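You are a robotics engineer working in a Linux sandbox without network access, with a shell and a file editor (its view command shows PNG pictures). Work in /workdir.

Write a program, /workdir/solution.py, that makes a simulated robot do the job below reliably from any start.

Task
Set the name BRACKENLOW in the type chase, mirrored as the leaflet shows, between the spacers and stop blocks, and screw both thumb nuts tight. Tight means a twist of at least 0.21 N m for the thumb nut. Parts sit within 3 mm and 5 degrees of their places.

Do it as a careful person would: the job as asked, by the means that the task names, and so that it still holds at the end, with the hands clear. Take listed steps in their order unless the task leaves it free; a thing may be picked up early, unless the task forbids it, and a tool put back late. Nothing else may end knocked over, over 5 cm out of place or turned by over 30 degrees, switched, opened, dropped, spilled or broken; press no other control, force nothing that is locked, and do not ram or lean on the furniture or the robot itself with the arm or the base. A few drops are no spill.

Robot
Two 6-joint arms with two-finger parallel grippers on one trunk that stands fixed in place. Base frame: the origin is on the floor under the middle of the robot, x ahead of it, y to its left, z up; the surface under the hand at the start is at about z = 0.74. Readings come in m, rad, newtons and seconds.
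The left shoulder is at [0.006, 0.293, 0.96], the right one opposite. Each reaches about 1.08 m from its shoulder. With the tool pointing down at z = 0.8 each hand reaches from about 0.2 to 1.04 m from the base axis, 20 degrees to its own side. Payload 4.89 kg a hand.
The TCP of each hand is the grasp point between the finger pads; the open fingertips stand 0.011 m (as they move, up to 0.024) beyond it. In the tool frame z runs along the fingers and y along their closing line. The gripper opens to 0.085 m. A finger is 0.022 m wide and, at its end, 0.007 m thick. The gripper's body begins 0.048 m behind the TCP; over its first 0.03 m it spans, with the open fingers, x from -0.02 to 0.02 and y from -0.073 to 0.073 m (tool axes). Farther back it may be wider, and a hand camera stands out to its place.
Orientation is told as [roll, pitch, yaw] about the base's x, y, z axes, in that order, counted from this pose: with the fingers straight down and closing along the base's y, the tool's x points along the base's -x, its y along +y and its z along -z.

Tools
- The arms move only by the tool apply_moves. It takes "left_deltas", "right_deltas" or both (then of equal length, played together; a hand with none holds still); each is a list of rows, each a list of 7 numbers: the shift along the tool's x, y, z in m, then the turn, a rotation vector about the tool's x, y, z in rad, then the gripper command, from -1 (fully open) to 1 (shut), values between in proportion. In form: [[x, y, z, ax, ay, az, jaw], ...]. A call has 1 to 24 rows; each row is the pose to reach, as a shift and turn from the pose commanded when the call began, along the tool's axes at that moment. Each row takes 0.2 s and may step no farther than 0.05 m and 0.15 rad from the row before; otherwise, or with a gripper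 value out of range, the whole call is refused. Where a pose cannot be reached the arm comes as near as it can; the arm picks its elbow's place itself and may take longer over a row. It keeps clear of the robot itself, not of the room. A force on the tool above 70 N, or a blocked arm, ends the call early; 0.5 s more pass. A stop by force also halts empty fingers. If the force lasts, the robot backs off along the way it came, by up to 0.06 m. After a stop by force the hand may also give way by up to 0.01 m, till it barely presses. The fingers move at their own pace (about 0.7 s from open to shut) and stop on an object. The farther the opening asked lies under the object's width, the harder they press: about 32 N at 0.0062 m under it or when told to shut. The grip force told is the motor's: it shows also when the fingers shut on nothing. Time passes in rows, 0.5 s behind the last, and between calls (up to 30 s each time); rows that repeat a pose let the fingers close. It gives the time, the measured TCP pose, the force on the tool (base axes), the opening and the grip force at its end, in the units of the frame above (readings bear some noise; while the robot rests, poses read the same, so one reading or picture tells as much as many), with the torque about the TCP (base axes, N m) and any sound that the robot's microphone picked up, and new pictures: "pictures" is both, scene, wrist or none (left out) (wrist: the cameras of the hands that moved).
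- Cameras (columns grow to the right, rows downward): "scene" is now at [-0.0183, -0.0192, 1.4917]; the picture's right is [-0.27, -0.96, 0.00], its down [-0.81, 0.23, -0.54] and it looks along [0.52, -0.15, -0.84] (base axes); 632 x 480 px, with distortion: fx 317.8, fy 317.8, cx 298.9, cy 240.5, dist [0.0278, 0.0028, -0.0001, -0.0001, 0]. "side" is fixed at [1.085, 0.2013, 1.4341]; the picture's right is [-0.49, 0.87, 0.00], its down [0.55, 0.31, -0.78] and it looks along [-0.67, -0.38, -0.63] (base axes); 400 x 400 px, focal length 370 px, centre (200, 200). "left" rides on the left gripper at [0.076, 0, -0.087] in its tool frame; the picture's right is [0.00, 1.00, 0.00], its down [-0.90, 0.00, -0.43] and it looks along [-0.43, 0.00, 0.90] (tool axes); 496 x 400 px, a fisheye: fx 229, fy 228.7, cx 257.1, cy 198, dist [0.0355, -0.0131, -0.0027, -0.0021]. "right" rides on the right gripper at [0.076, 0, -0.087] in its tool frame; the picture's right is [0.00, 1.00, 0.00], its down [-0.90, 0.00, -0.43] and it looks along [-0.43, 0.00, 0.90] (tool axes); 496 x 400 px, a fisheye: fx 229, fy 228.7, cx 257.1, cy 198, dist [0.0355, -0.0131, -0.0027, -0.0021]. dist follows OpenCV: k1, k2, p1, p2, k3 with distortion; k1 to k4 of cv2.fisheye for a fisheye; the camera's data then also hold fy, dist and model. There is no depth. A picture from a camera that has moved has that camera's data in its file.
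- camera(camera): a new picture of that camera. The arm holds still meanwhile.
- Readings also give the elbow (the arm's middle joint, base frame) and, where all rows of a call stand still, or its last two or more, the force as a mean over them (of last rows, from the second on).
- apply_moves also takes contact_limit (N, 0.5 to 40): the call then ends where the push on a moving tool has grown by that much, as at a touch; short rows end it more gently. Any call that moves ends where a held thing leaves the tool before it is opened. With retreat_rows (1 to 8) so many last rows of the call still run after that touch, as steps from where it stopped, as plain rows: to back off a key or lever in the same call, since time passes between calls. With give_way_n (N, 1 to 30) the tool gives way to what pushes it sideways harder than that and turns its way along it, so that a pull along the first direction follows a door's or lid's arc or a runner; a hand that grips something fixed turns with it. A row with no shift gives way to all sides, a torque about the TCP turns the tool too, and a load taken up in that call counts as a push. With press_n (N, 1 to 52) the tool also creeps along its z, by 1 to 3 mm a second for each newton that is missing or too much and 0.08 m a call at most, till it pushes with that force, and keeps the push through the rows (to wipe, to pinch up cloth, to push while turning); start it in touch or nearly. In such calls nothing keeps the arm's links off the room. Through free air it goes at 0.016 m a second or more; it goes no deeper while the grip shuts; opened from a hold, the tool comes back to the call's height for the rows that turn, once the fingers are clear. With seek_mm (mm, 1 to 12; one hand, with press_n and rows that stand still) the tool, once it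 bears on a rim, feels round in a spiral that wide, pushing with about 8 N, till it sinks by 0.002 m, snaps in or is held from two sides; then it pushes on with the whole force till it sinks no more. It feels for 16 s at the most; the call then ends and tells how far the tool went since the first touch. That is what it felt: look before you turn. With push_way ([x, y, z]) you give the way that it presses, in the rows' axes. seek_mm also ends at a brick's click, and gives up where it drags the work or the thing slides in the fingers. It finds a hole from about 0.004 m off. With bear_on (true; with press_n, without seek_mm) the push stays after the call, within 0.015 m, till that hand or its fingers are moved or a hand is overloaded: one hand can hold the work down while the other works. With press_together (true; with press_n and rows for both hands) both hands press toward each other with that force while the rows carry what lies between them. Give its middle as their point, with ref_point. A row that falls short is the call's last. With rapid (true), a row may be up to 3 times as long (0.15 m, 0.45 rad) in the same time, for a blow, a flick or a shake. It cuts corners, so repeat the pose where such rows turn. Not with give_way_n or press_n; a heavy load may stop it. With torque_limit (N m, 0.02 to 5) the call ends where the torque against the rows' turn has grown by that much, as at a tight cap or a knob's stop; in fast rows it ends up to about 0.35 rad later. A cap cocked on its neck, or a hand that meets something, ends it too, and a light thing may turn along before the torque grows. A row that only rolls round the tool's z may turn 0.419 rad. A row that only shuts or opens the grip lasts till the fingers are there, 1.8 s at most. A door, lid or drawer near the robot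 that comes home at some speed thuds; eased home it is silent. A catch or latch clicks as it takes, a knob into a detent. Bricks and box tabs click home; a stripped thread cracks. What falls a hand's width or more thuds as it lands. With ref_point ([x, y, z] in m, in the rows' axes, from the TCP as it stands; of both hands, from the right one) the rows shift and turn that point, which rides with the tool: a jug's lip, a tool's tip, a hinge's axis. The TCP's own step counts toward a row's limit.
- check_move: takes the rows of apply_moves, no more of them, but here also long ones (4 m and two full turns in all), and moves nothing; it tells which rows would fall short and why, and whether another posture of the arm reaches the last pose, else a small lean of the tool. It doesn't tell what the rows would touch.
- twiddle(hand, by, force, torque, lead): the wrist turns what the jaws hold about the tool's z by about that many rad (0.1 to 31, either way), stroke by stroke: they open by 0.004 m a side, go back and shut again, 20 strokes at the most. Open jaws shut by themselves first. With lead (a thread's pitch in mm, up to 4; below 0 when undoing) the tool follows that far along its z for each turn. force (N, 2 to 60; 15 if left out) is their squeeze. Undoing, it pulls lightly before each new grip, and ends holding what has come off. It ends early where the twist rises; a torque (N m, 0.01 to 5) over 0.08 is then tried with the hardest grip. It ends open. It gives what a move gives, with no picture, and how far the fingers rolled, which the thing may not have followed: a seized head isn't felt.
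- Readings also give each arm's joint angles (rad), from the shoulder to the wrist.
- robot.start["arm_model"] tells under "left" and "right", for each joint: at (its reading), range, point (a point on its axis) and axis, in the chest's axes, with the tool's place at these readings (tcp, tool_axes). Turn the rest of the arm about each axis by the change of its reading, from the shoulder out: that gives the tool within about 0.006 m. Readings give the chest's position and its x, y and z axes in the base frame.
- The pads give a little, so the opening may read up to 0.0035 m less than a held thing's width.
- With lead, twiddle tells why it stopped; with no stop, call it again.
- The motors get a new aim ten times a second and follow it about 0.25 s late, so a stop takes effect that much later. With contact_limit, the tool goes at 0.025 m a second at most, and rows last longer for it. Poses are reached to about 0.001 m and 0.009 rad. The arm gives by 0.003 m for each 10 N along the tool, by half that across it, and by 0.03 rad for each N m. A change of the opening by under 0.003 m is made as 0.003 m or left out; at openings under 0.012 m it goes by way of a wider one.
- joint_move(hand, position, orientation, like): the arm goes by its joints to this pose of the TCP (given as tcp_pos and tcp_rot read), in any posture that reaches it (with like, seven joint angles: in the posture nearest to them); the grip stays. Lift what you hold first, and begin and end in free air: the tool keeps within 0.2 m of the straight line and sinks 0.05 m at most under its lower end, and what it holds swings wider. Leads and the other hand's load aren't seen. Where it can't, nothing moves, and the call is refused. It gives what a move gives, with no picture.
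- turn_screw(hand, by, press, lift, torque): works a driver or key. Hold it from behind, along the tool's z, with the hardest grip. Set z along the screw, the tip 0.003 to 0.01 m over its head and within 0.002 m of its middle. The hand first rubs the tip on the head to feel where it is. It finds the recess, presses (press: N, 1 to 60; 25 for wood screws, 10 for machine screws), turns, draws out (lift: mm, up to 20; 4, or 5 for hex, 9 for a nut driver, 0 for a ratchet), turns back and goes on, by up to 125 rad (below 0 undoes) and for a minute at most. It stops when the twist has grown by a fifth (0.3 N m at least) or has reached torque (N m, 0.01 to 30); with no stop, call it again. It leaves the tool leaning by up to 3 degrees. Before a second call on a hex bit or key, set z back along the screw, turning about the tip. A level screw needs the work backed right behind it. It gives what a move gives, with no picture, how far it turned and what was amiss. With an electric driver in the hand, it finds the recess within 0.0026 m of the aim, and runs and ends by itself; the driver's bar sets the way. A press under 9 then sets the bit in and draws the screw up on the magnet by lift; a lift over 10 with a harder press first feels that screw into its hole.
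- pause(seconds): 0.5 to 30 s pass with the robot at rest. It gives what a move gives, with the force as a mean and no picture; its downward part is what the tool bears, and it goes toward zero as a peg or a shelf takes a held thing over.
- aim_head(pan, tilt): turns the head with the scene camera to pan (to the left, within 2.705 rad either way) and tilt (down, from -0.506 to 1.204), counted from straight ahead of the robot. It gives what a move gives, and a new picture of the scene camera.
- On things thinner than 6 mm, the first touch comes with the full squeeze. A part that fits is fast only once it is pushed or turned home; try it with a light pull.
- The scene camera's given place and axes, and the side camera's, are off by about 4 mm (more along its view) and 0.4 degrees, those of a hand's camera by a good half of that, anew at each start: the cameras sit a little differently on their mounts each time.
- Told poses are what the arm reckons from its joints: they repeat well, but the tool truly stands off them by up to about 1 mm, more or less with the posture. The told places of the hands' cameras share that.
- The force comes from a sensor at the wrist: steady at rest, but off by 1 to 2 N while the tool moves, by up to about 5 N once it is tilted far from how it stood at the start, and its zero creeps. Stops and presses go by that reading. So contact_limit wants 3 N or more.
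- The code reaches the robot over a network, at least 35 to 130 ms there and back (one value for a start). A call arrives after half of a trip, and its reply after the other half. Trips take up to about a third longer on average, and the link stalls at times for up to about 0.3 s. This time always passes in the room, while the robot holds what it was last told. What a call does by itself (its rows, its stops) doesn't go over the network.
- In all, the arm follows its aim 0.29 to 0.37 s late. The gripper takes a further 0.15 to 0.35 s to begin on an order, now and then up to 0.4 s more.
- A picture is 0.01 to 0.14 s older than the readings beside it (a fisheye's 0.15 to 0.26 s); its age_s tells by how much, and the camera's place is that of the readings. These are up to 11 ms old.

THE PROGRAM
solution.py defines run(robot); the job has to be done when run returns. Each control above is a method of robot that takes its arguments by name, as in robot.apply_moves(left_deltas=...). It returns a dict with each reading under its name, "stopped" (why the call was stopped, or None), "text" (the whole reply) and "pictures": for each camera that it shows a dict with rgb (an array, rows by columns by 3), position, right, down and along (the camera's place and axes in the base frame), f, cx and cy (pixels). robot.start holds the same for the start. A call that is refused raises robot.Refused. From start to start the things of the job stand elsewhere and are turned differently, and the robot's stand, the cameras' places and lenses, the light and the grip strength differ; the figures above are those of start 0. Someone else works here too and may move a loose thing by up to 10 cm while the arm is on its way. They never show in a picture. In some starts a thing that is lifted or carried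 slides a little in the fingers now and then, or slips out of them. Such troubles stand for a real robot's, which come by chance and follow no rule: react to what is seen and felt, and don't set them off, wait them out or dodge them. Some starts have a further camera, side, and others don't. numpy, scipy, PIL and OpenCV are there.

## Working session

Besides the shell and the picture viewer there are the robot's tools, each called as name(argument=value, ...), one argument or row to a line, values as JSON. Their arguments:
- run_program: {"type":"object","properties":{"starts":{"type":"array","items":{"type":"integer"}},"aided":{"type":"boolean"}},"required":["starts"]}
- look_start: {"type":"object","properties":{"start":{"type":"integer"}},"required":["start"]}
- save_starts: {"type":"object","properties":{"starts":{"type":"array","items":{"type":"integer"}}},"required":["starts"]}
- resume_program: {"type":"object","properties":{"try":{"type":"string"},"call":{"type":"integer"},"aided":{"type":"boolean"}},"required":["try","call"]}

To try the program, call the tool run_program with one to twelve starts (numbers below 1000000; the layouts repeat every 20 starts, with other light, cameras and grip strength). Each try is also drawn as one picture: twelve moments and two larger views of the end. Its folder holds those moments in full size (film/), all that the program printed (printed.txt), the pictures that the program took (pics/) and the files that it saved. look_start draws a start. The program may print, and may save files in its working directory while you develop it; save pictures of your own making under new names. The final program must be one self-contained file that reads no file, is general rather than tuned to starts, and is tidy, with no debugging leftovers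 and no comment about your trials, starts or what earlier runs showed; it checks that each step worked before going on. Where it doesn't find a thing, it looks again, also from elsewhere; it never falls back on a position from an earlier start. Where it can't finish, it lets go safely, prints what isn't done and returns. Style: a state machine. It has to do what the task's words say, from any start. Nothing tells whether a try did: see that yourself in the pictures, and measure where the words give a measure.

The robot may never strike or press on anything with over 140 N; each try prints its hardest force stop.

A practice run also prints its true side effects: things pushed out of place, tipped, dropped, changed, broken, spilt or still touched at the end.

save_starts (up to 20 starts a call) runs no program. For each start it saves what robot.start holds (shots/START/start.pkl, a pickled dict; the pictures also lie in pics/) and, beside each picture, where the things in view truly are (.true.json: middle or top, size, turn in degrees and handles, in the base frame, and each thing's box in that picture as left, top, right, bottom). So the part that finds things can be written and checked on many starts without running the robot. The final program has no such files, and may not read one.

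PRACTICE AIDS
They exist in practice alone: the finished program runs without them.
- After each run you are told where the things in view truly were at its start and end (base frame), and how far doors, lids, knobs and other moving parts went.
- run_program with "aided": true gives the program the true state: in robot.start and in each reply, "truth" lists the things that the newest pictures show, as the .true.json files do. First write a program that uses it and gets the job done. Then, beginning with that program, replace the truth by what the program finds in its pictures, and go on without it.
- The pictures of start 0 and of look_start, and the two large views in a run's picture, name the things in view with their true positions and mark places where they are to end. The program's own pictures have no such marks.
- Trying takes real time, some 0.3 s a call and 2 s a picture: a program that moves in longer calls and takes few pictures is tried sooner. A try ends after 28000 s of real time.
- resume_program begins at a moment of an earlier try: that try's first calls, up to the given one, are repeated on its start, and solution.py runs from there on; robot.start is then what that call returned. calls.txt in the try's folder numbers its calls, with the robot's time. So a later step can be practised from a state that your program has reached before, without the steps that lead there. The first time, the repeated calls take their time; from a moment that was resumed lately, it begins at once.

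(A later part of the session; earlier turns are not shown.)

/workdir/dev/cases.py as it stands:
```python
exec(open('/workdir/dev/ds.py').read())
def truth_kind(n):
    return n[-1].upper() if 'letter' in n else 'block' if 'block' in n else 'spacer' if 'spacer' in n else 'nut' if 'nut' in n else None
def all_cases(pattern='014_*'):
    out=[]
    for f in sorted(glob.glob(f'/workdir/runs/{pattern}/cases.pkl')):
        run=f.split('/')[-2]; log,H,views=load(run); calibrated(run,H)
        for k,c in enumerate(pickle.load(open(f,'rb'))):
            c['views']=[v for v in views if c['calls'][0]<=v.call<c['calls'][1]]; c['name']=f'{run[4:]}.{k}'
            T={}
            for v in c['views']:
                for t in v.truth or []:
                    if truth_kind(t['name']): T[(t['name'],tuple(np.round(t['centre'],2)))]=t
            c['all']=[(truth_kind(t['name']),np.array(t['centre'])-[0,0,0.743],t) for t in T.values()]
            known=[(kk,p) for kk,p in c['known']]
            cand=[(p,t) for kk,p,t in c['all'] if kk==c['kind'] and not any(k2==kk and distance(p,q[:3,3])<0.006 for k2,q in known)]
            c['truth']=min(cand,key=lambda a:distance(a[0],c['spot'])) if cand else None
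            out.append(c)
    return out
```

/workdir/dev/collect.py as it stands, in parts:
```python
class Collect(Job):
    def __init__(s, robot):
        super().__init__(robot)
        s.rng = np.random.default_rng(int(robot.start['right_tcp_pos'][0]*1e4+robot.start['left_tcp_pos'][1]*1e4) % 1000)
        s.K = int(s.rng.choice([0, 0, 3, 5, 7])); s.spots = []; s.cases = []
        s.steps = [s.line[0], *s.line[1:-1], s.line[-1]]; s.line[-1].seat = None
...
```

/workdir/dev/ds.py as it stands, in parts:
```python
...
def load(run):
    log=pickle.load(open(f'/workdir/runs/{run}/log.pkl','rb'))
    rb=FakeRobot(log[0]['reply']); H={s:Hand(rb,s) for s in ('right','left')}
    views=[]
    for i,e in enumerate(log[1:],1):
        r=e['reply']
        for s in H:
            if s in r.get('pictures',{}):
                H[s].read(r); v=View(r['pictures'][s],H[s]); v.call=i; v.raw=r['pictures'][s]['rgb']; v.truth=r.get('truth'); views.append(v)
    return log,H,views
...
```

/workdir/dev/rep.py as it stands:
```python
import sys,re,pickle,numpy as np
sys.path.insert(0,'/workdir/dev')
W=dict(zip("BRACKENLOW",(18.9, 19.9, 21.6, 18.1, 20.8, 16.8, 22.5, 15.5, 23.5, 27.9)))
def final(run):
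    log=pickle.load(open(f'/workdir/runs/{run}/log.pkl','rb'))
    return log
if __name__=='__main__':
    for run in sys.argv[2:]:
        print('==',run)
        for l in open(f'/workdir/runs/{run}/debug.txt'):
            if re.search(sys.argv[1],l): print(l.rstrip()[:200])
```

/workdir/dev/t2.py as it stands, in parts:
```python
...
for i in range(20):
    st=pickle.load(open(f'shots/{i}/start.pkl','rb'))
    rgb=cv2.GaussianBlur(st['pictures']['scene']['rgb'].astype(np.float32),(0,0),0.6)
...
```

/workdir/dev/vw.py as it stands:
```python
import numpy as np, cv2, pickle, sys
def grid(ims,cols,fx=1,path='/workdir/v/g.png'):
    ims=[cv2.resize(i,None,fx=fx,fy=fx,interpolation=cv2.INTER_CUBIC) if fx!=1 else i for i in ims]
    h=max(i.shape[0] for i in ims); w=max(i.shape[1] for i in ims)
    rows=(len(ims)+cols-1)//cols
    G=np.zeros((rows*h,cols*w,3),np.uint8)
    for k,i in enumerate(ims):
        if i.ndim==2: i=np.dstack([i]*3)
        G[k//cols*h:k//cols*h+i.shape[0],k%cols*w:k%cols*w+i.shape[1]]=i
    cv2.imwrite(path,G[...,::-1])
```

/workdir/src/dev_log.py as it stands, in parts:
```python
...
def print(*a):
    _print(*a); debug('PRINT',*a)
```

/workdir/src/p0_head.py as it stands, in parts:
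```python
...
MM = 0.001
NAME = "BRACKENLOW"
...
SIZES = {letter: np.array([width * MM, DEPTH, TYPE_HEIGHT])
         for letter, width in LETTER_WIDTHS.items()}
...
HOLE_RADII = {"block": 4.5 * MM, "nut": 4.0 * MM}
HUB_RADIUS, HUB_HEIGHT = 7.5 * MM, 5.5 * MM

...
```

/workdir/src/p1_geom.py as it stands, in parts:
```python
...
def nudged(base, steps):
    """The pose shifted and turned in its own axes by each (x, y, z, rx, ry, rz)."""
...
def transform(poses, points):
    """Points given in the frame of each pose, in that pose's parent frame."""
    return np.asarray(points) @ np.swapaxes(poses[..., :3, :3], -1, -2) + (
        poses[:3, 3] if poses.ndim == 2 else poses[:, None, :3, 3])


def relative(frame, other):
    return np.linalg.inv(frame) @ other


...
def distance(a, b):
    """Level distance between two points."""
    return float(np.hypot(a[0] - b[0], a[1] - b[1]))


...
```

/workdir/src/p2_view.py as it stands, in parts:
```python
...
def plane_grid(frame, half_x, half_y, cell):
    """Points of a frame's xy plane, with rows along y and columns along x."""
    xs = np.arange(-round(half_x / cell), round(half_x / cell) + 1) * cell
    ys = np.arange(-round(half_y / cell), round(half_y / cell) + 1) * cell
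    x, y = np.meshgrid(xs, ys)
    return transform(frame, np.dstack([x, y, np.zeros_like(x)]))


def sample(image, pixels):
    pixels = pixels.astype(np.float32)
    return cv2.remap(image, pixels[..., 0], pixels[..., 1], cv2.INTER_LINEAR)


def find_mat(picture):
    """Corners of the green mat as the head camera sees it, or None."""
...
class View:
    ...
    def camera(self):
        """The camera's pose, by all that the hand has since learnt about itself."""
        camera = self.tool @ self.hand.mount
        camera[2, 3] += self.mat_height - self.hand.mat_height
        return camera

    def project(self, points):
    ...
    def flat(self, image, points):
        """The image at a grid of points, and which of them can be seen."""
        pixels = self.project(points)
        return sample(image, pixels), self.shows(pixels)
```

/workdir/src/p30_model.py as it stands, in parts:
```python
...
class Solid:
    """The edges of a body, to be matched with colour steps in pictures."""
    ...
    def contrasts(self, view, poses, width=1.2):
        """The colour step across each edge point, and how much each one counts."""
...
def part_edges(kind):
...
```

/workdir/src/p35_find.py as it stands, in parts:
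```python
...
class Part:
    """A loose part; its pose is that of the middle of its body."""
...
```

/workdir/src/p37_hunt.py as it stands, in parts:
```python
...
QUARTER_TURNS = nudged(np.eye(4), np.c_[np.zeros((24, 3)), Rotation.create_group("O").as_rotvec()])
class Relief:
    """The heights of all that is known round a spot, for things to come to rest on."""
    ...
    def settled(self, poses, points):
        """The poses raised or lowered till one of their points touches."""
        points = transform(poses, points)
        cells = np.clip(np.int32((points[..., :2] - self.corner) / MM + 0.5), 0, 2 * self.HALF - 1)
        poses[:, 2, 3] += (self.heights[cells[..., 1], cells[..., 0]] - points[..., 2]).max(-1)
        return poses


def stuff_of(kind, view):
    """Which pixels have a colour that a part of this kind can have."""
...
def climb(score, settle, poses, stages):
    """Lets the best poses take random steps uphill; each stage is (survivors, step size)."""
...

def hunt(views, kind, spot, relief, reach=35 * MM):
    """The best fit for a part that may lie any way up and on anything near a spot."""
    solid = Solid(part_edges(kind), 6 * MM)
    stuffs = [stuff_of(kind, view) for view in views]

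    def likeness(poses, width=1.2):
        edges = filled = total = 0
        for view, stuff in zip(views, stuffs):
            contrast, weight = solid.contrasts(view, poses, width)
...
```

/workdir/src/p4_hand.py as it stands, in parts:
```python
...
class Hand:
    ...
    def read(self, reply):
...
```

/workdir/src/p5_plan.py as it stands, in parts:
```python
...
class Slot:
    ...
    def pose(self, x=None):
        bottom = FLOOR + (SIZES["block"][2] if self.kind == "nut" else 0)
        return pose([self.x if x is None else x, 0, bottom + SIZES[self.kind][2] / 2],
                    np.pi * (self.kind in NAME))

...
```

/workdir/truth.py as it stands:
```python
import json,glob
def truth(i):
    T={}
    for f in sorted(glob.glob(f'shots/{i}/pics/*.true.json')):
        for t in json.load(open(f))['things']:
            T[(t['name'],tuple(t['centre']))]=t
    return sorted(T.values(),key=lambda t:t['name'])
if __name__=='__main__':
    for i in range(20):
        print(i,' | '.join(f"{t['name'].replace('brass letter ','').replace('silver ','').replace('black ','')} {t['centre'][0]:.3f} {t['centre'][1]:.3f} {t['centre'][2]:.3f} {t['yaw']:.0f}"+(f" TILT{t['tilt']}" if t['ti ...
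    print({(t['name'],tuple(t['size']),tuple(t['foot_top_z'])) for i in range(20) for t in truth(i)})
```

View /workdir/v/g.png

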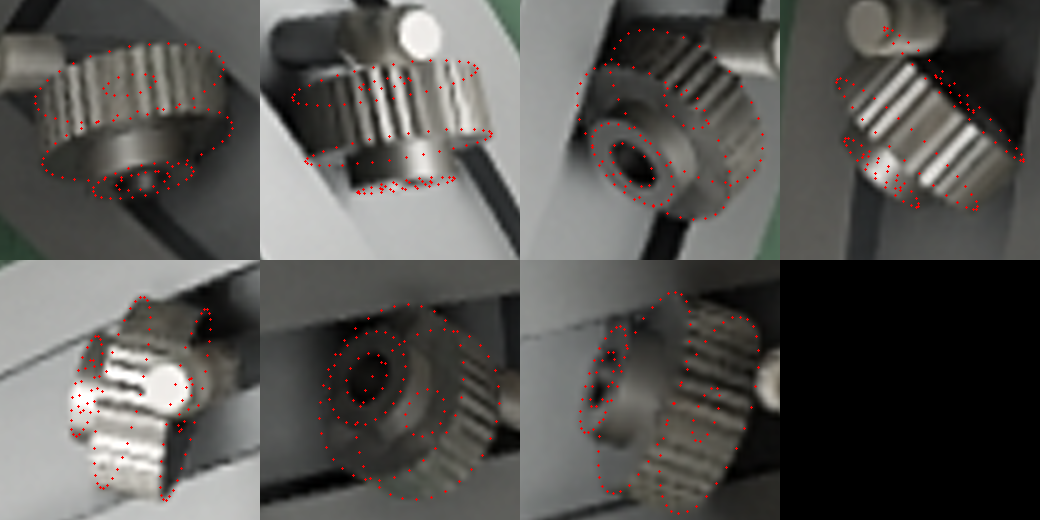

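```bash
cd /workdir && sed -i 's/HUB_RADIUS, HUB_HEIGHT = 7.5 \* MM, 5.5 \* MM/HUB_RADIUS, HUB_HEIGHT = 8 * MM, 5 * MM/' src/p0_head.py && python - <<'EOF'
p='/workdir/src/p37_hunt.py'
s=open(p).read()
old=s[s.index("def hunt("):]
new='''def roughness(views, kind, poses):
    """How much rougher than plain metal the type face looks in each pose; zero if hidden."""
    length, depth, height = SIZES[kind]
    face = plane_grid(pose([0, 0, height / 2 - MM]), length / 2 - 4 * MM, depth / 2 - 4 * MM, 2 * MM)
    total = weights = 0
    for view in views:
        light, _ = view.flat(view.colour[..., 0], transform(poses, face.reshape(-1, 3)))
        light = light.reshape(-1, *face.shape[:2])
        rough = sum(np.abs(np.diff(light, axis=axis)).mean((1, 2)) for axis in (1, 2))
        sight = relative(poses, view.camera)[:, :3, 3] - [0, 0, height / 2]
        weight = np.clip(sight[:, 2] / np.linalg.norm(sight, axis=1) - 0.15, 0, 0.3)
        total += weight * rough
        weights += weight
    return total / (weights + 1e-6), weights


def hunt(views, kind, spot, relief, reach=35 * MM):
    """The best fit for a part that may lie any way up and on anything near a spot."""
    solid = Solid(part_edges(kind), 6 * MM)
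    stuffs = [stuff_of(kind, view) for view in views]

    def likeness(poses, width=1.2):
        inner = transform(poses, 0.8 * solid.points)
        upper = inner[..., 2] > poses[:, None, 2, 3] + 3 * MM
        edges = filled = total = 0
        for view, stuff in zip(views, stuffs):
            contrast, weight = solid.contrasts(view, poses, width)
            edges += (contrast * weight).sum(-1)
            filled += (sample(stuff, view.project(inner)) * upper).sum(-1)
            total += weight.sum(-1)
        return edges / np.maximum(total, 12 * len(views)), filled / (len(views) * upper.sum(-1))

    def merit(poses, width=1.2):
        edges, filled = likeness(poses, width)
        return edges + 0.6 * np.minimum(filled, 0.9)

    def settle(poses):
        return relief.settled(poses, solid.points)

    rng = np.random.default_rng(0)
    count = 6000
    level = nudged(np.eye(4), np.outer(rng.random(count), [0, 0, 0, 0, 0, np.pi]))
    poses = np.r_[level @ rng.choice(QUARTER_TURNS, count), np.tile(np.eye(4), (count, 1, 1))]
    poses[count:, :3, :3] = Rotation.random(count, rng).as_matrix()
    poses[:, :2, 3] = spot[:2] + rng.uniform(-reach, reach, (2 * count, 2))
    poses = climb(lambda poses: merit(poses, 3), settle, settle(poses),
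                  [(400, 3 * MM), (150, 2 * MM), (60, 1.2 * MM)])
    poses = settle((poses[:8, None] @ QUARTER_TURNS).reshape(-1, 4, 4))
    poses = climb(merit, settle, poses, [(192, 1.2 * MM), (96, MM), (40, 0.6 * MM), (10, 0.3 * MM)])
    edges, filled = likeness(poses[:1])
    part = Part(kind, poses[0], float(edges[0] * filled[0]))
    part.info = float(edges[0]), float(filled[0])
    return part
'''
s=s.replace(old,new); open(p,'w').write(s)
EOF
cat > dev/t11.py <<'EOF'
exec(open('/workdir/dev/cases.py').read())
C=all_cases(); ims=[]
sel=[int(a) for a in sys.argv[1:]] or range(len(C))
def known_parts(c):
    out=[]
    for k,q in c['known']:
        m=[(p,t) for kk,p,t in c['all'] if kk==k and distance(p,q[:3,3])<0.02]
        if m and distance(m[0][0],q[:3,3])>0.002: q=pose(m[0][0],np.radians(m[0][1]['yaw']))
        out.append(Part(k,q))
    for k,p,t in c['all']:   # earlier dropped parts count as known
        if t is not c['truth'][1] and not any(distance(p,o.position)<0.006 for o in out) and distance(p,c['truth'][0])>0.004: out.append(Part(k,pose(p,np.radians(t['yaw']))))
    return out
res={}
for i in sel:
    c=C[i]
    if not c['truth']: continue
    p,t=c['truth']
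    if distance(p,c['spot'])>0.045: continue
    spot=p[:2]+np.random.default_rng(i).uniform(-0.02,0.02,2)
    t0=time.process_time()
    part=hunt(c['views'],c['kind'],spot,Relief(spot,c['chase'],known_parts(c)))
    res[i]=part.pose
    tilt=np.degrees(np.arccos(np.clip(part.pose[2,2],-1,1))); tt=t['tilt']
    if c['kind'] in ('block','spacer'): tilt,tt=min(tilt,180-tilt),min(tt,180-tt)
    err=(part.position-p)*1e3
    print(i,c['kind'],np.round(part.info,2),'err',err.round(1),'tilt',round(tilt),tt,'top',round(part.top*1e3),round((t['foot_top_z'][1]-.743)*1e3),f'{time.process_time()-t0:.1f}s','BAD' if np.abs(err).max()>2.5 or abs(tilt-tt)>12 else '',flush=True)
pickle.dump(res,open('/workdir/v/hunt.pkl','wb'))
EOF
OMP_NUM_THREADS=1 python dev/t11.py
```

```text
1 C [0.67 0.99] err [ 0.3 -1.2  0.2] tilt 126 46 top 36 37 2.3s BAD
4 K [0.63 0.97] err [ 0.4 -0.6 -0.2] tilt 1 0 top 24 23 2.2s 
6 block [0.58 0.96] err [ 0.2  0.3 -0.4] tilt 90 90 top 25 25 3.6s 
7 R [0.66 1.  ] err [ 0.5 -0.2 -0.5] tilt 95 96 top 41 42 2.2s 
8 E [0.62 0.99] err [ 0.1  0.2 -0.2] tilt 1 0 top 32 31 2.2s 
9 nut [0.64 1.  ] err [ 0.8 -0.4  0.7] tilt 2 0 top 34 33 4.7s 
15 N [0.65 0.97] err [ 0.1 -1.4 -0.7] tilt 90 0 top 41 41 2.4s BAD
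16 K [0.63 0.96] err [-0.7 -0.6 -0.4] tilt 179 0 top 42 41 2.3s BAD
17 B [0.69 0.99] err [ 0.  -1.1 -0.1] tilt 92 90 top 26 25 2.2s 
18 L [0.68 0.95] err [ 0.2 -0.9  0.6] tilt 86 90 top 17 16 2.1s 
19 spacer [0.57 0.94] err [ 0.7 -0.5  0.2] tilt 2 0 top 20 19 1.8s 
20 R [0.68 0.99] err [ 0.1 -0.9 -0.1] tilt 88 90 top 26 25 2.2s 
21 K [0.64 0.99] err [ 0.9 -0.4 -0.3] tilt 180 0 top 41 41 2.2s BAD
22 C [0.68 0.92] err [ 0.2 -0.2  0. ] tilt 2 180 top 24 23 2.2s BAD
23 nut [0.67 1.  ] err [0.2 0.1 0.6] tilt 1 0 top 33 33 5.1s 
24 spacer [0.62 0.99] err [0.8 0.3 0.5] tilt 89 90 top 13 12 1.9s 
25 L [0.68 0.87] err [ 0.4 -0.5  0.4] tilt 92 90 top 17 16 2.5s 
26 block [0.63 0.87] err [ 0.7 -0.6  0.1] tilt 90 90 top 32 32 4.0s 
27 spacer [0.57 0.9 ] err [-0.1  0.3  0. ] tilt 87 90 top 26 25 1.9s 
28 B [0.62 0.99] err [-0.1 -0.3 -0.2] tilt 179 0 top 24 23 2.2s BAD
30 nut [0.68 0.88] err [0.2 0.6 0. ] tilt 2 0 top 47 46 5.4s 
31 spacer [0.57 0.88] err [-0.4 -0.2 -0.4] tilt 90 90 top 25 25 1.9s 
33 block [0.62 0.85] err [ 0.1 -0.2  0.2] tilt 89 90 top 32 32 3.7s 
34 R [0.62 0.94] err [ 0.3  0.2 -0.3] tilt 0 0 top 23 23 2.3s 
35 K [0.68 0.99] err [-0.3  0.3 -0. ] tilt 88 90 top 26 25 2.3s 
36 nut [0.51 1.  ] err [-0.1  0.4  0.2] tilt 103 103 top 44 40 4.8s 
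37 B [0.65 1.  ] err [ 0.   0.6 -0.1] tilt 90 90 top 51 50 2.3s 
38 spacer [0.54 1.  ] err [-0.3 -0.1  0.2] tilt 89 90 top 30 30 2.1s 
43 W [0.59 0.91] err [-0.1  0.6 -0.2] tilt 179 0 top 42 41 2.7s BAD
44 L [0.63 1.  ] err [0.9 0.  1.6] tilt 33 143 top 41 40 2.2s BAD
46 spacer [0.61 1.  ] err [0.9 0.1 0.4] tilt 88 90 top 13 12 1.9s 
49 spacer [0.62 1.  ] err [ 0.1 -1.1  0.6] tilt 87 90 top 21 20 1.9s 
50 C [0.59 0.98] err [-0.4  0.3  0.5] tilt 32 37 top 41 41 2.4s 
51 L [0.66 1.  ] err [ 0.2 -0.1 -0.7] tilt 102 104 top 35 36 2.2s 
52 A [0.63 1.  ] err [-0.4  0.   0.2] tilt 90 141 top 40 40 2.5s BAD
53 B [0.63 0.94] err [-0.3  0.4 -0.1] tilt 92 90 top 26 25 2.3s 
54 E [0.59 0.95] err [ 0.1 -0.3 -0.3] tilt 180 0 top 23 23 2.5s BAD
55 block [0.63 0.96] err [-0.4  0.2  0.1] tilt 0 0 top 24 24 4.1s 
58 spacer [0.62 0.99] err [-0.7  0.   0.5] tilt 88 90 top 13 12 2.0s 
59 L [0.69 1.  ] err [-1.2  0.2  0.7] tilt 93 90 top 18 16 2.3s 
60 O [0.67 1.  ] err [ -0.  -50.7  -0.7] tilt 3 90 top 25 25 2.7s BAD
```

```bash
cd /workdir && cat > dev/t15.py <<'EOF'
exec(open('/workdir/dev/cases.py').read())
C=all_cases(); res=pickle.load(open('/workdir/v/hunt.pkl','rb'))
F=[q for q in QUARTER_TURNS]
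for i,P in res.items():
    c=C[i]
    if c['kind'] not in NAME: continue
    size=SIZES[c['kind']]; out=[]
    for a in range(3):
      for sg in (1,-1):
        q=next(q for q in F if abs(q[a,2]-sg)<1e-6); half=np.abs(size@q[:3,:3])/2
        face=transform(P@q,plane_grid(pose([0,0,half[2]-0.7*MM]),half[0]-4*MM,half[1]-4*MM,2*MM))
        tot=w=0
        for v in c['views']:
            L,_=v.flat(v.colour[...,0],face)
            r=sum(np.abs(np.diff(L,axis=k)).mean() for k in (0,1))
            s=v.camera[:3,3]-face.mean((0,1)); wt=np.clip(s@(P@q)[:3,2]/np.linalg.norm(s)-0.2,0,0.3)
            tot+=wt*r; w+=wt
        out.append((round(np.degrees(np.arccos((P@q)[2,2]))),round(tot/(w+1e-9),2),round(w,2)))
    print(i,c['kind'],c['truth'][1]['tilt'],' '.join(f'({a:3d} {b:.2f} w{w:.2f})' for a,b,w in sorted(out,key=lambda o:-o[1])))
EOF
python dev/t15.py
```

```text
1 C 46 ( 54 0.55 w0.94) ( 90 0.13 w0.07) ( 90 0.09 w0.65) ( 36 0.05 w2.07) (144 0.00 w0.00) (126 0.00 w0.00)
4 K 0 (  1 0.73 w2.10) ( 90 0.17 w0.24) ( 89 0.14 w0.31) ( 90 0.10 w0.31) ( 91 0.07 w0.36) (179 0.00 w0.00)
7 R 96 ( 95 0.27 w0.17) ( 85 0.06 w0.40) ( 43 0.02 w1.79) ( 47 0.02 w1.42) (137 0.00 w0.00) (133 0.00 w0.00)
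8 E 0 (  1 0.64 w2.10) ( 89 0.11 w0.26) ( 90 0.08 w0.30) ( 90 0.08 w0.30) ( 91 0.06 w0.45) (179 0.00 w0.00)
15 N 0 (  0 0.61 w2.10) ( 90 0.09 w0.32) ( 90 0.08 w0.35) ( 90 0.07 w0.32) ( 90 0.07 w0.44) (180 0.00 w0.00)
16 K 0 (  1 0.71 w2.10) ( 89 0.12 w0.40) ( 90 0.08 w0.43) ( 90 0.08 w0.31) ( 91 0.06 w0.32) (179 0.00 w0.00)
17 B 90 ( 88 0.37 w0.16) ( 90 0.08 w0.41) ( 92 0.07 w0.45) ( 90 0.05 w0.21) (  2 0.03 w2.10) (178 0.00 w0.00)
18 L 90 ( 90 0.31 w0.10) ( 94 0.26 w0.28) ( 86 0.18 w0.33) ( 90 0.13 w0.48) (  4 0.03 w2.10) (176 0.00 w0.00)
20 R 90 ( 88 0.58 w0.14) ( 91 0.09 w0.21) ( 92 0.07 w0.45) ( 89 0.06 w0.46) (  2 0.03 w2.10) (178 0.00 w0.00)
21 K 0 (  0 0.80 w2.10) ( 90 0.10 w0.27) ( 90 0.09 w0.42) ( 90 0.09 w0.42) ( 90 0.09 w0.37) (180 0.00 w0.00)
22 C 180 ( 89 0.32 w0.13) ( 89 0.13 w0.00) ( 91 0.07 w0.45) ( 91 0.05 w0.60) (  2 0.03 w2.10) (178 0.00 w0.00)
25 L 90 ( 92 0.40 w0.01) ( 88 0.13 w0.19) ( 92 0.07 w0.29) ( 88 0.07 w0.55) (  3 0.02 w2.10) (177 0.00 w0.00)
28 B 0 (  1 0.60 w2.10) ( 89 0.13 w0.01) ( 90 0.10 w0.38) ( 90 0.10 w0.24) ( 91 0.09 w0.62) (179 0.00 w0.00)
34 R 0 (  0 0.61 w2.10) ( 90 0.12 w0.26) ( 90 0.11 w0.36) ( 90 0.10 w0.24) ( 90 0.08 w0.27) (180 0.00 w0.00)
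35 K 90 ( 88 0.30 w0.09) ( 91 0.03 w0.41) ( 89 0.03 w0.25) (  2 0.02 w2.10) ( 92 0.02 w0.54) (178 0.00 w0.00)
37 B 90 ( 90 0.38 w0.15) ( 91 0.07 w0.33) ( 90 0.07 w0.60) ( 89 0.04 w0.38) (  1 0.02 w2.10) (179 0.00 w0.00)
43 W 0 (  1 0.58 w2.10) ( 90 0.13 w0.26) ( 90 0.07 w0.29) ( 90 0.06 w0.23) ( 90 0.06 w0.39) (179 0.00 w0.00)
44 L 143 ( 90 0.07 w0.21) ( 90 0.06 w0.49) ( 57 0.04 w1.19) ( 33 0.03 w2.05) (123 0.00 w0.00) (147 0.00 w0.00)
50 C 37 ( 32 0.51 w1.94) ( 90 0.16 w0.29) ( 90 0.04 w0.48) ( 58 0.02 w1.24) (122 0.00 w0.00) (148 0.00 w0.00)
51 L 104 ( 69 0.06 w0.78) ( 24 0.03 w2.10) ( 78 0.03 w0.96) (156 0.00 w0.00) (111 0.00 w0.00) (102 0.00 w0.00)
52 A 141 ( 90 0.05 w0.21) ( 37 0.04 w1.98) ( 90 0.03 w0.50) ( 53 0.01 w1.30) (143 0.00 w0.00) (127 0.00 w0.00)
53 B 90 ( 88 0.30 w0.14) ( 89 0.08 w0.25) ( 91 0.03 w0.34) ( 92 0.03 w0.48) (  2 0.01 w2.10) (178 0.00 w0.00)
54 E 0 (  0 0.53 w2.10) ( 90 0.08 w0.32) ( 90 0.07 w0.25) ( 90 0.07 w0.31) ( 90 0.07 w0.31) (180 0.00 w0.00)
59 L 90 ( 93 0.35 w0.39) ( 88 0.15 w0.14) ( 87 0.11 w0.11) ( 92 0.09 w0.35) (  4 0.03 w2.10) (176 0.00 w0.00)
60 O 90 ( 89 0.29 w0.14) ( 92 0.05 w0.55) ( 91 0.04 w0.42) (  3 0.02 w2.10) ( 88 0.00 w0.00) (177 0.00 w0.00)
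```

```bash
cd /workdir && cat > dev/t16.py <<'EOF'
exec(open('/workdir/dev/ds.py').read())
ims=[]
for i in range(20):
    st=pickle.load(open(f'shots/{i}/start.pkl','rb')); pic=st['pictures']['scene']
    m=find_mat(pic); im=pic['rgb'].copy()
    axes=np.array([pic['right'],pic['down'],pic['along']]); r=(np.c_[m,np.full(4,.74)]-pic['position'])@axes.T
    px=r[:,:2]/r[:,2:]*pic['f']+[pic['cx'],pic['cy']]
    cv2.polylines(im,[np.int32(px)],True,(255,0,0),1); cv2.putText(im,str(i),(150,60),0,1,(255,255,0),2)
    print(i,m.min(0).round(3),m.max(0).round(3),sorted(np.linalg.norm(m-np.roll(m,1,0),axis=1).round(3))[1:3],np.round(st['right_tcp_pos'],2),np.round(st['left_tcp_pos'],2))
    ims.append(im[20:420,130:530])
grid(ims,5,0.8)
EOF
python dev/t16.py
```

```text
0 [ 0.214 -0.332] [0.682 0.008] [np.float64(0.34), np.float64(0.468)] [ 0.47 -0.38  0.99] [0.65 0.03 1.01]
1 [ 0.214 -0.328] [0.678 0.008] [np.float64(0.336), np.float64(0.464)] [ 0.64 -0.46  1.06] [0.64 0.07 1.01]
2 [ 0.21  -0.336] [ 0.674 -0.   ] [np.float64(0.336), np.float64(0.464)] [ 0.62 -0.45  1.02] [0.55 0.08 1.03]
3 [ 0.218 -0.428] [ 0.686 -0.088] [np.float64(0.34), np.float64(0.468)] [ 0.41 -0.5   1.03] [ 0.56 -0.05  1.08]
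4 [ 0.206 -0.328] [0.666 0.008] [np.float64(0.336), np.float64(0.46)] [ 0.5  -0.48  1.09] [ 0.56 -0.    1.07]
5 [ 0.212 -0.333] [0.681 0.009] [np.float64(0.337), np.float64(0.466)] [ 0.5  -0.5   1.05] [0.56 0.04 1.07]
6 [ 0.226 -0.388] [ 0.698 -0.044] [np.float64(0.344), np.float64(0.472)] [ 0.57 -0.51  1.06] [0.56 0.04 1.03]
7 [ 0.21  -0.332] [0.674 0.008] [np.float64(0.34), np.float64(0.464)] [ 0.45 -0.34  0.98] [0.62 0.12 1.  ]
8 [ 0.102 -0.432] [ 0.67  -0.092] [np.float64(0.34), np.float64(0.568)] [ 0.49 -0.48  0.99] [0.56 0.03 1.04]
9 [ 0.214 -0.344] [0.694 0.012] [np.float64(0.356), np.float64(0.48)] [ 0.53 -0.37  1.08] [0.66 0.09 1.01]
10 [ 0.222 -0.34 ] [0.686 0.   ] [np.float64(0.34), np.float64(0.464)] [ 0.47 -0.44  1.04] [0.62 0.08 1.02]
11 [ 0.222 -0.336] [0.69 0.  ] [np.float64(0.336), np.float64(0.468)] [ 0.56 -0.4   1.  ] [0.56 0.06 1.04]
12 [ 0.21  -0.332] [0.682 0.016] [np.float64(0.348), np.float64(0.472)] [ 0.5  -0.46  0.99] [0.55 0.08 1.07]
13 [ 0.095 -0.363] [0.685 0.01 ] [np.float64(0.36), np.float64(0.582)] [ 0.5  -0.38  1.05] [0.56 0.01 1.04]
14 [ 0.226 -0.328] [0.698 0.012] [np.float64(0.34), np.float64(0.472)] [ 0.58 -0.46  1.09] [0.55 0.1  1.01]
15 [ 0.218 -0.32 ] [0.682 0.02 ] [np.float64(0.34), np.float64(0.464)] [ 0.56 -0.55  0.99] [0.56 0.07 1.04]
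16 [ 0.222 -0.344] [0.69 0.  ] [np.float64(0.344), np.float64(0.468)] [ 0.51 -0.42  1.04] [0.6  0.11 1.02]
17 [ 0.222 -0.336] [0.686 0.004] [np.float64(0.34), np.float64(0.464)] [ 0.54 -0.46  1.05] [0.56 0.06 1.07]
18 [ 0.102 -0.36 ] [0.678 0.016] [np.float64(0.376), np.float64(0.576)] [ 0.54 -0.42  1.08] [0.56 0.08 1.04]
19 [ 0.21  -0.332] [0.674 0.008] [np.float64(0.34), np.float64(0.464)] [ 0.56 -0.51  1.05] [0.55 0.09 1.09]
```

View /workdir/v/g.png

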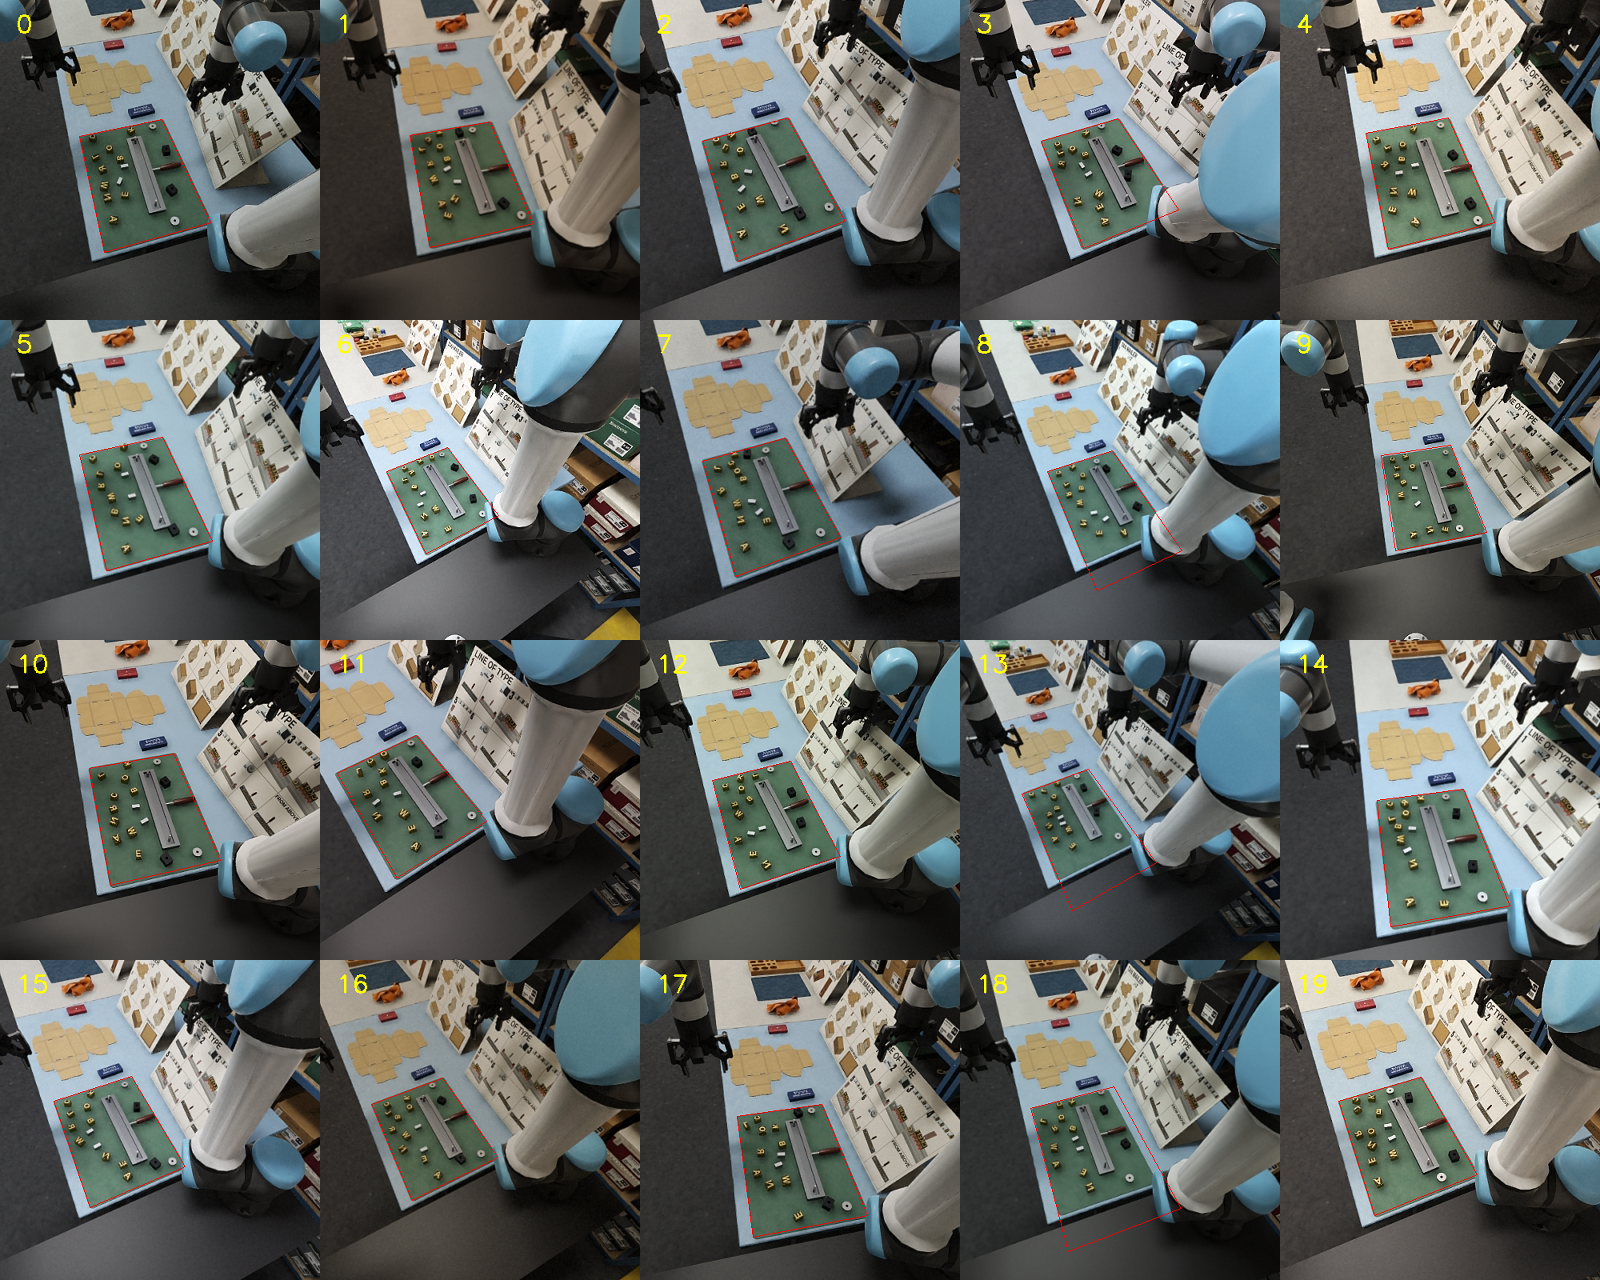

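```bash
cd /workdir
python dev/rep.py 'twiddle|proof|turned|nut down' 013_start2 013_start6 | head -30
python dev/rep.py ' held ' 013_start2 013_start6 013_start7 013_start8 013_start9 013_start10 013_start11 013_start12 | grep held | awk '{print $3,$4}' | tr -d '[' | sort -k2 -n | awk '{printf "%s/%s ", $2,$1}'; echo
python - <<'EOF'
import pickle
log=pickle.load(open('/workdir/runs/013_start1/log.pkl','rb'))
for e in log:
    if e['reply'].get('stopped') and 'left the' in e['reply']['stopped']: print(e['reply']['stopped'],e['reply']['right_grip_width'])
log=pickle.load(open('/workdir/runs/013_start2/log.pkl','rb'))
t=[e for e in log if e['name']=='twiddle']
for e in t[1:3]: print(e['reply']['text'][:900]); print({k:v for k,v in e['reply'].items() if k in('fingers rolled','stopped','sound')}); print()
print(log[-1]['reply']['clock'],len(log))
EOF
grep -l check_move runs/*/calls.txt
```

```text
== 013_start2
#300 nut down 0.0392 [0.1, -1.1, 0.2]
#301 turned 0.0385 [-0.3, -0.3, 2.7] [-0.06, 0.09, 0.03]
#302 twiddle None 16.2320 [0.1334, 0.0001, 0.0645] 0.0020
#304 twiddle None 15.7080 [0.1328, -0.0004, 0.0583] 0.0140
#306 twiddle the twist at the wrist rose to the torque asked for 2.4780 [0.1332, -0.0005, 0.0619] -0.0070
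#309 proof stopped in row 2 (right hand): the torque grew by the amount asked; the commanded pose is now the measured one -0.0090 [0.07, 0.03, -0.02]
#338 nut down 0.0442 [1.6, 0.6, 0.8]
#340 turned 0.0384 [-5.2, 0.7, 4.0] [-0.06, 0.1, 0.04]
#341 twiddle None 16.2320 [-0.1331, -0.0002, 0.0637] -0.0050
#343 twiddle None 15.7080 [-0.1327, -0.0005, 0.0586] 0.0040
#345 twiddle the twist at the wrist rose to the torque asked for 2.4780 [-0.1335, -0.0004, 0.0606] -0.0060
#348 proof stopped in row 2 (left hand): the torque grew by the amount asked; the commanded pose is now the measured one -0.0070 [-0.04, 0.09, -0.03]
== 013_start6
#248 nut down 0.0440 [0.0, -0.7, -0.4]
#250 turned 0.0375 [-0.3, -0.8, 2.7] [0.06, 0.0, 0.02]
#251 twiddle None 16.0570 [0.1321, -0.0003, 0.0631] 0.0090
#253 twiddle None 15.7080 [0.1322, -0.0002, 0.0584] 0.0190
#255 twiddle the twist at the wrist rose to the torque asked for 3.1590 [0.1321, -0.0003, 0.0616] 0.0030
#258 proof stopped in row 2 (right hand): the torque grew by the amount asked; the commanded pose is now the measured one -0.0120 [0.06, -0.02, 0.07]
#287 nut down 0.0399 [-0.3, -1.2, 0.1]
#288 turned 0.0390 [-0.6, -0.4, 2.4] [0.13, -0.04, 0.05]
#289 twiddle None 16.2320 [-0.1331, 0.0, 0.0634] -0.0110
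#291 twiddle None 15.7080 [-0.1327, -0.0001, 0.0582] -0.0160
#293 twiddle the twist at the wrist rose to the torque asked for 2.4610 [-0.133, 0.0001, 0.0621] 0.0040
#296 proof stopped in row 2 (left hand): the torque grew by the amount asked; the commanded pose is now the measured one -0.0100 [0.1, -0.04, -0.01]
-0.5/0.9363 -0.4/0.5264 -0.4/0.5291 -0.4/0.8141 -0.4/0.8302 -0.4/0.9218 -0.4/0.9247 -0.3/0.4796 -0.3/0.8440 -0.2/0.4680 -0.2/0.5358 -0.2/0.5456 -0.2/0.6748 -0.2/0.8512 -0.2/0.9199 -0.2/0.9311 -0.1/0.5006 -0.1/0.5085 -0.1/0.5142 -0.1/0.5181 -0.1/0.6048 -0.1/0.6256 -0.1/0.6307 -0.1/0.6658 -0.1/0.8308 -0.1/0.8557 -0.1/0.9438 -0.1/0.9486 0.0/0.5158 -0.0/0.5581 -0.0/0.6343 0.0/0.6349 0.0/0.6750 -0.0/0.6928 0.0/0.7527 0.0/0.8050 0.0/0.8741 -0.0/0.9181 0.0/0.9473 the/carry: the/pick: the/pick: the/pick: the/pick: the/pick: in/stopped in/stopped in/stopped in/stopped in/stopped in/stopped in/stopped in/stopped in/stopped in/stopped in/stopped in/stopped in/stopped in/stopped 0.1/0.5065 0.1/0.5185 0.1/0.5604 0.1/0.5744 0.1/0.5801 0.1/0.6180 0.1/0.6194 0.1/0.6261 0.1/0.6271 0.1/0.6300 0.1/0.6621 0.1/0.6651 0.1/0.7928 0.1/0.8192 0.1/0.8370 0.1/0.8426 0.1/0.9114 0.1/0.9281 0.1/0.9323 0.2/0.4891 0.2/0.5226 0.2/0.5674 0.2/0.5835 0.2/0.6133 0.2/0.6533 0.2/0.6557 0.2/0.6776 0.2/0.7105 0.2/0.7432 0.2/0.8390 0.2/0.8561 0.2/0.8965 0.2/0.9346 0.2/0.9363 0.3/0.5601 0.3/0.5804 0.3/0.6342 0.3/0.6600 0.3/0.6783 0.3/0.8139 0.3/0.8155 0.3/0.8314 0.3/0.8605 0.3/0.8948 0.3/0.9191 0.3/0.9367 0.4/0.5249 0.4/0.5366 0.4/0.5477 0.4/0.5501 0.4/0.5766 0.4/0.5966 0.4/0.6872 0.4/0.6880 0.4/0.6943 0.4/0.7138 0.4/0.8119 0.4/0.8205 0.4/0.8598 0.4/0.8836 0.4/0.9026 0.4/0.9417 0.5/0.5345 0.5/0.6256 0.5/0.6477 0.5/0.6522 0.5/0.6613 0.5/0.8521 0.5/0.9131 0.6/0.5239 0.6/0.5677 0.6/0.5931 0.6/0.6450 0.6/0.6551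 0.6/0.6818 0.6/0.7137 0.6/0.7163 0.6/0.7700 0.7/0.5037 0.7/0.6159 0.7/0.6279 0.7/0.6734 0.7/0.9238 0.7/0.9242 0.8/0.7274 0.8/0.8388 0.9/0.5971 0.9/0.5973 0.9/0.6303 1.1/0.7804 1.2/0.5649 1.9/0.8201 2.2/0.4227 
stopped in row 4 (right hand): the held thing left the tool; the commanded pose is now the measured one 0.0
clock: 742.9
left_tcp_pos: [0.5003, 0.33, 1.0999]
left_tcp_rot: [0.0, 0.0, 0.002]
left_ft_force: [0.2, 0.1, 0.2]
left_mean force: [0.12, 0.2, 0.28]
left_wrist_torque: [-0.02, 0.0, 0.02]
left_grip_width: 0.0852
left_grip_force: 0.1
left_joint angles: [-0.101, -0.145, 0.0, 1.815, 1.67, 1.571, -0.099]
left_elbow: [0.0001, 0.4069, 1.3809]
right_tcp_pos: [0.5941, -0.1718, 0.8016]
right_tcp_rot: [0.002, 0.014, -2.492]
right_ft_force: [0.2, -0.6, -0.3]
right_mean force: [0.12, -0.64, -0.02]
right_wrist_torque: [0.07, 0.02, -0.01]
right_grip_width: 0.0389
right_grip_force: 0.1
right_joint angles: [0.204, 0.506, 0.0, 1.895, 2.416, 1.567, 2.697]
right_elbow: [0.2601, -0.3708, 1.332]
chest position: [-0.0001, 0.0002, 0.9601]
chest axes: [[1.0, 0.0, 0.0], [0.0, 1.0, 0.0], [0.0, 0.0, 1.0]]
head pan, tilt: [-0.358, 0.997]
fingers rolled: 15.708
strokes: 6
{'stopped': None, 'fingers rolled': 15.708}

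clock: 770.0
left_tcp_pos: [0.5003, 0.33, 1.0999]
left_tcp_rot: [0.0, 0.0, 0.002]
left_ft_force: [0.6, 0.0, 0.6]
left_mean force: [0.13, 0.2, 0.41]
left_wrist_torque: [-0.01, 0.05, 0.01]
left_grip_width: 0.0852
left_grip_force: 0.0
left_joint angles: [-0.101, -0.145, 0.0, 1.815, 1.67, 1.571, -0.099]
left_elbow: [0.0001, 0.4069, 1.3809]
right_tcp_pos: [0.5945, -0.1719, 0.8052]
right_tcp_rot: [-0.007, -0.007, -1.578]
right_ft_force: [0.4, -0.8, 0.0]
right_mean force: [0.49, -0.99, -0.1]
right_wrist_torque: [0.11, 0.07, 0.01]
right_grip_width: 0.0391
right_grip_force: 0.0
right_joint angles: [0.208, 0.506, 0.0, 1.874, 2.37, 1.576, 1.785]
right_elbow: [0.2601, -0.3708, 1.332]
chest position: [-0.0001, 0.0002, 0.9601]
chest axes: [[1.0, 0.0, 0.0], [0.0, 1.0, 0.0], [0.0, 0.0, 1.0]]
head pan, tilt: [-0.358, 0.997]
fingers rolled: 2.478
strokes: 3
stopped: the twist at the wrist rose to the torq
{'stopped': 'the twist at the wrist rose to the torque asked for', 'fingers rolled': 2.478}

1021.8 353
runs/004_start0/calls.txt
runs/009_start1/calls.txt
runs/009_start13/calls.txt
runs/009_start17/calls.txt
runs/009_start3/calls.txt
runs/009_start6/calls.txt
runs/009_start8/calls.txt
```

```bash
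cd /workdir && python - <<'EOF'
import pickle,collections
for run in ('004_start0','009_start3'):
    try: log=pickle.load(open(f'/workdir/runs/{run}/log.pkl','rb'))
    except Exception as e: print(e); continue
    seen=set()
    for e in log:
        if e.get('name')=='check_move':
            r=e['reply']; k=r['text'][:25]
            if k in seen: continue
            seen.add(k); print({k:(v if k!='text' else v[:700]) for k,v in r.items()}); print()
EOF
grep -h check_move runs/009_start3/calls.txt | head -3 | cut -c1-300; cut -c1-260 runs/009_start3/printed.txt | head -20; cut -c1-400 runs/004_start0/printed.txt | head -20
```

```text
{'stopped': None, 'text': 'every row is in reach', 'every row is in reach': '', 'truth': [{'name': 'type chase', 'centre': [0.441, -0.338, 0.765], 'size': [0.315, 0.162, 0.045], 'yaw': 179.0, 'tilt': 0, 'foot_top_z': [0.743, 0.788]}, {'name': 'brass letter w', 'centre': [0.361, -0.206, 0.755], 'size': [0.028, 0.025, 0.023], 'yaw': -144.0, 'tilt': 0, 'foot_top_z': [0.743, 0.766]}, {'name': 'brass letter o', 'centre': [0.578, -0.19, 0.755], 'size': [0.024, 0.025, 0.023], 'yaw': -155.0, 'tilt': 0, 'foot_top_z': [0.743, 0.766]}, {'name': 'brass letter l', 'centre': [0.577, -0.143, 0.755], 'size': [0.016, 0.025, 0.023], 'yaw': -176.0, 'tilt': 0, 'foot_top_z': [0.743, 0.766]}, {'name': 'brass letter n', 'centre': [0.362, -0.131, 0.755], 'size': [0.023, 0.025, 0.023], 'yaw': 171.0, 'tilt': 0, 'foot_top_z': [0.743, 0.766]}, {'name': 'brass letter e', 'centre': [0.315, -0.19, 0.755], 'size': [0.017, 0.025, 0.023], 'yaw': -177.0, 'tilt': 0, 'foot_top_z': [0.743, 0.766]}, {'name': 'brass letter k', 'centre': [0.635, -0.266, 0.755], 'size': [0.021, 0.025, 0.023], 'yaw': -154.0, 'tilt': 0, 'foot_top_z': [0.743, 0.766]}, {'name': 'brass letter c',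 'centre': [0.62, -0.145, 0.755], 'size': [0.018, 0.025, 0.023], 'yaw': -178.0, 'tilt': 0, 'foot_top_z': [0.743, 0.766]}, {'name': 'brass letter a', 'centre': [0.264, -0.187, 0.755], 'size': [0.022, 0.025, 0.023], 'yaw': 170.0, 'tilt': 0, 'foot_top_z': [0.743, 0.766]}, {'name': 'brass letter r', 'centre': [0.526, -0.131, 0.755], 'size': [0.02, 0.025, 0.023], 'yaw': -38.0, 'tilt': 0, 'foot_top_z': [0.743, 0.766]}, {'name': 'brass letter b', 'centre': [0.535, -0.224, 0.755], 'size': [0.019, 0.025, 0.023], 'yaw': -176.0, 'tilt': 0, 'foot_top_z': [0.743, 0.766]}, {'name': 'silver spacer', 'centre': [0.494, -0.196, 0.753], 'size': [0.012, 0.025, 0.02], 'yaw': 98.0, 'tilt': 0, 'foot_top_z': [0.743, 0.762]}, {'name': 'black stop block', 'centre': [0.512, -0.345, 0.755], 'size': [0.032, 0.025, 0.024], 'yaw': -150.0, 'tilt': 0, 'foot_top_z': [0.743, 0.767]}, {'name': 'silver spacer', 'centre': [0.45, -0.205, 0.753], 'size': [0.012, 0.025, 0.02], 'yaw': -166.0, 'tilt': 0, 'foot_top_z': [0.743, 0.762]}, {'name': 'black stop block', 'centre': [0.393, -0.33, 0.755], 'size': [0.032, 0.025, 0.024], 'yaw': 150.0, 'tilt': 0, 'foot_top_z': [0.743, 0.767]}, {'name': 'thumb nut', 'centre': [0.652, -0.34, 0.75], 'size': [0.028, 0.028, 0.015], 'yaw': 131.0, 'tilt': 0, 'foot_top_z': [0.743, 0.758]}], 'pictures': {}}

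26 72.7 s check_move
27 72.8 s check_move
28 72.8 s check_move
[[0.222, -0.088], [0.222, -0.424], [0.682, -0.424], [0.682, -0.088]]
0 [0.24, np.float64(-0.38400002479553225), 0.77] every row is in reach
-0.8 [0.24, np.float64(-0.38400002479553225), 0.77] every row is in reach
-1.57 [0.24, np.float64(-0.38400002479553225), 0.77] every row is in reach
-2.4 [0.24, np.float64(-0.38400002479553225), 0.77] every row is in reach
-3.1 [0.24, np.float64(-0.38400002479553225), 0.77] every row is in reach
1.0 [0.24, np.float64(-0.38400002479553225), 0.77] every row is in reach
cpu 0.4
0 [0.24, -0.36] right hand would fall short: row 2 (row 2: the arm would meet the robot's body; short by 0.08 m and 0.0 rad; another posture of the arm reaches the last pose) ['stopped', 'right hand would fall short', 'truth', 'pictures']
0 [0.24, -0.3] right hand would fall short: row 2 (row 2: the arm would meet the robot's body; short by 0.055 m and 0.0 rad; another posture of the arm reaches the last pose) 
0 [0.25, -0.26] right hand would fall short: row 2 (row 2: the arm would meet the robot's body; short by 0.027 m and 0.0 rad; no clear posture reaches the last pose from here; it does with the tool turned by [-0.262, 
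0 [0.24, -0.2] every row is in reach 
0 [0.3, -0.3] right hand would fall short: row 2 (row 2: the arm would meet the robot's body; short by 0.004 m and 0.0 rad; no clear posture reaches the last pose from here; it does with the tool turned by [-0.262, 
0 [0.33, -0.37] every row is in reach 
0 [0.24, -0.1] every row is in reach 
1.57 [0.24, -0.36] right hand would fall short: row 2 (row 2: the arm would meet the robot's body; short by 0.08 m and 0.0 rad; another posture of the arm reaches the last pose) 
1.57 [0.24, -0.3] right hand would fall short: row 2 (row 2: the arm would meet the robot's body; short by 0.055 m and 0.0 rad; another posture of the arm reaches the last pose) 
1.57 [0.25, -0.26] right hand would fall short: row 2 (row 2: the arm would meet the robot's body; short by 0.027 m and 0.0 rad; no clear posture reaches the last pose from here; it does with the tool turned by [0.0, -0 
1.57 [0.24, -0.2] every row is in reach 
1.57 [0.3, -0.3] right hand would fall short: row 2 (row 2: the arm would meet the robot's body; short by 0.004 m and 0.0 rad; no clear posture reaches the last pose from here; it does with the tool turned by [0.0, -0 
1.57 [0.33, -0.37] every row is in reach 
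1.57 [0.24, -0.1] every row is in reach 
-1.57 [0.24, -0.36] right hand would fall short: row 2 (row 2: the arm would meet the robot's body; short by 0.08 m and 0.0 rad; another posture of the arm reaches the last pose) 
-1.57 [0.24, -0.3] right hand would fall short: row 2 (row 2: the arm would meet the robot's body; short by 0.055 m and 0.0 rad; another posture of the arm reaches the last pose) 
-1.57 [0.25, -0.26] right hand would fall short: row 2 (row 2: the arm would meet the robot's body; short by 0.027 m and 0.0 rad; no clear posture reaches the last pose from here; it does with the tool turned by [0.0, 0. 
-1.57 [0.24, -0.2] every row is in reach 
-1.57 [0.3, -0.3] right hand would fall short: row 2 (row 2: the arm would meet the robot's body; short by 0.004 m and 0.0 rad; no clear posture reaches the last pose from here; it does with the tool turned by [0.0, 0. 
-1.57 [0.33, -0.37] every row is in reach 
```

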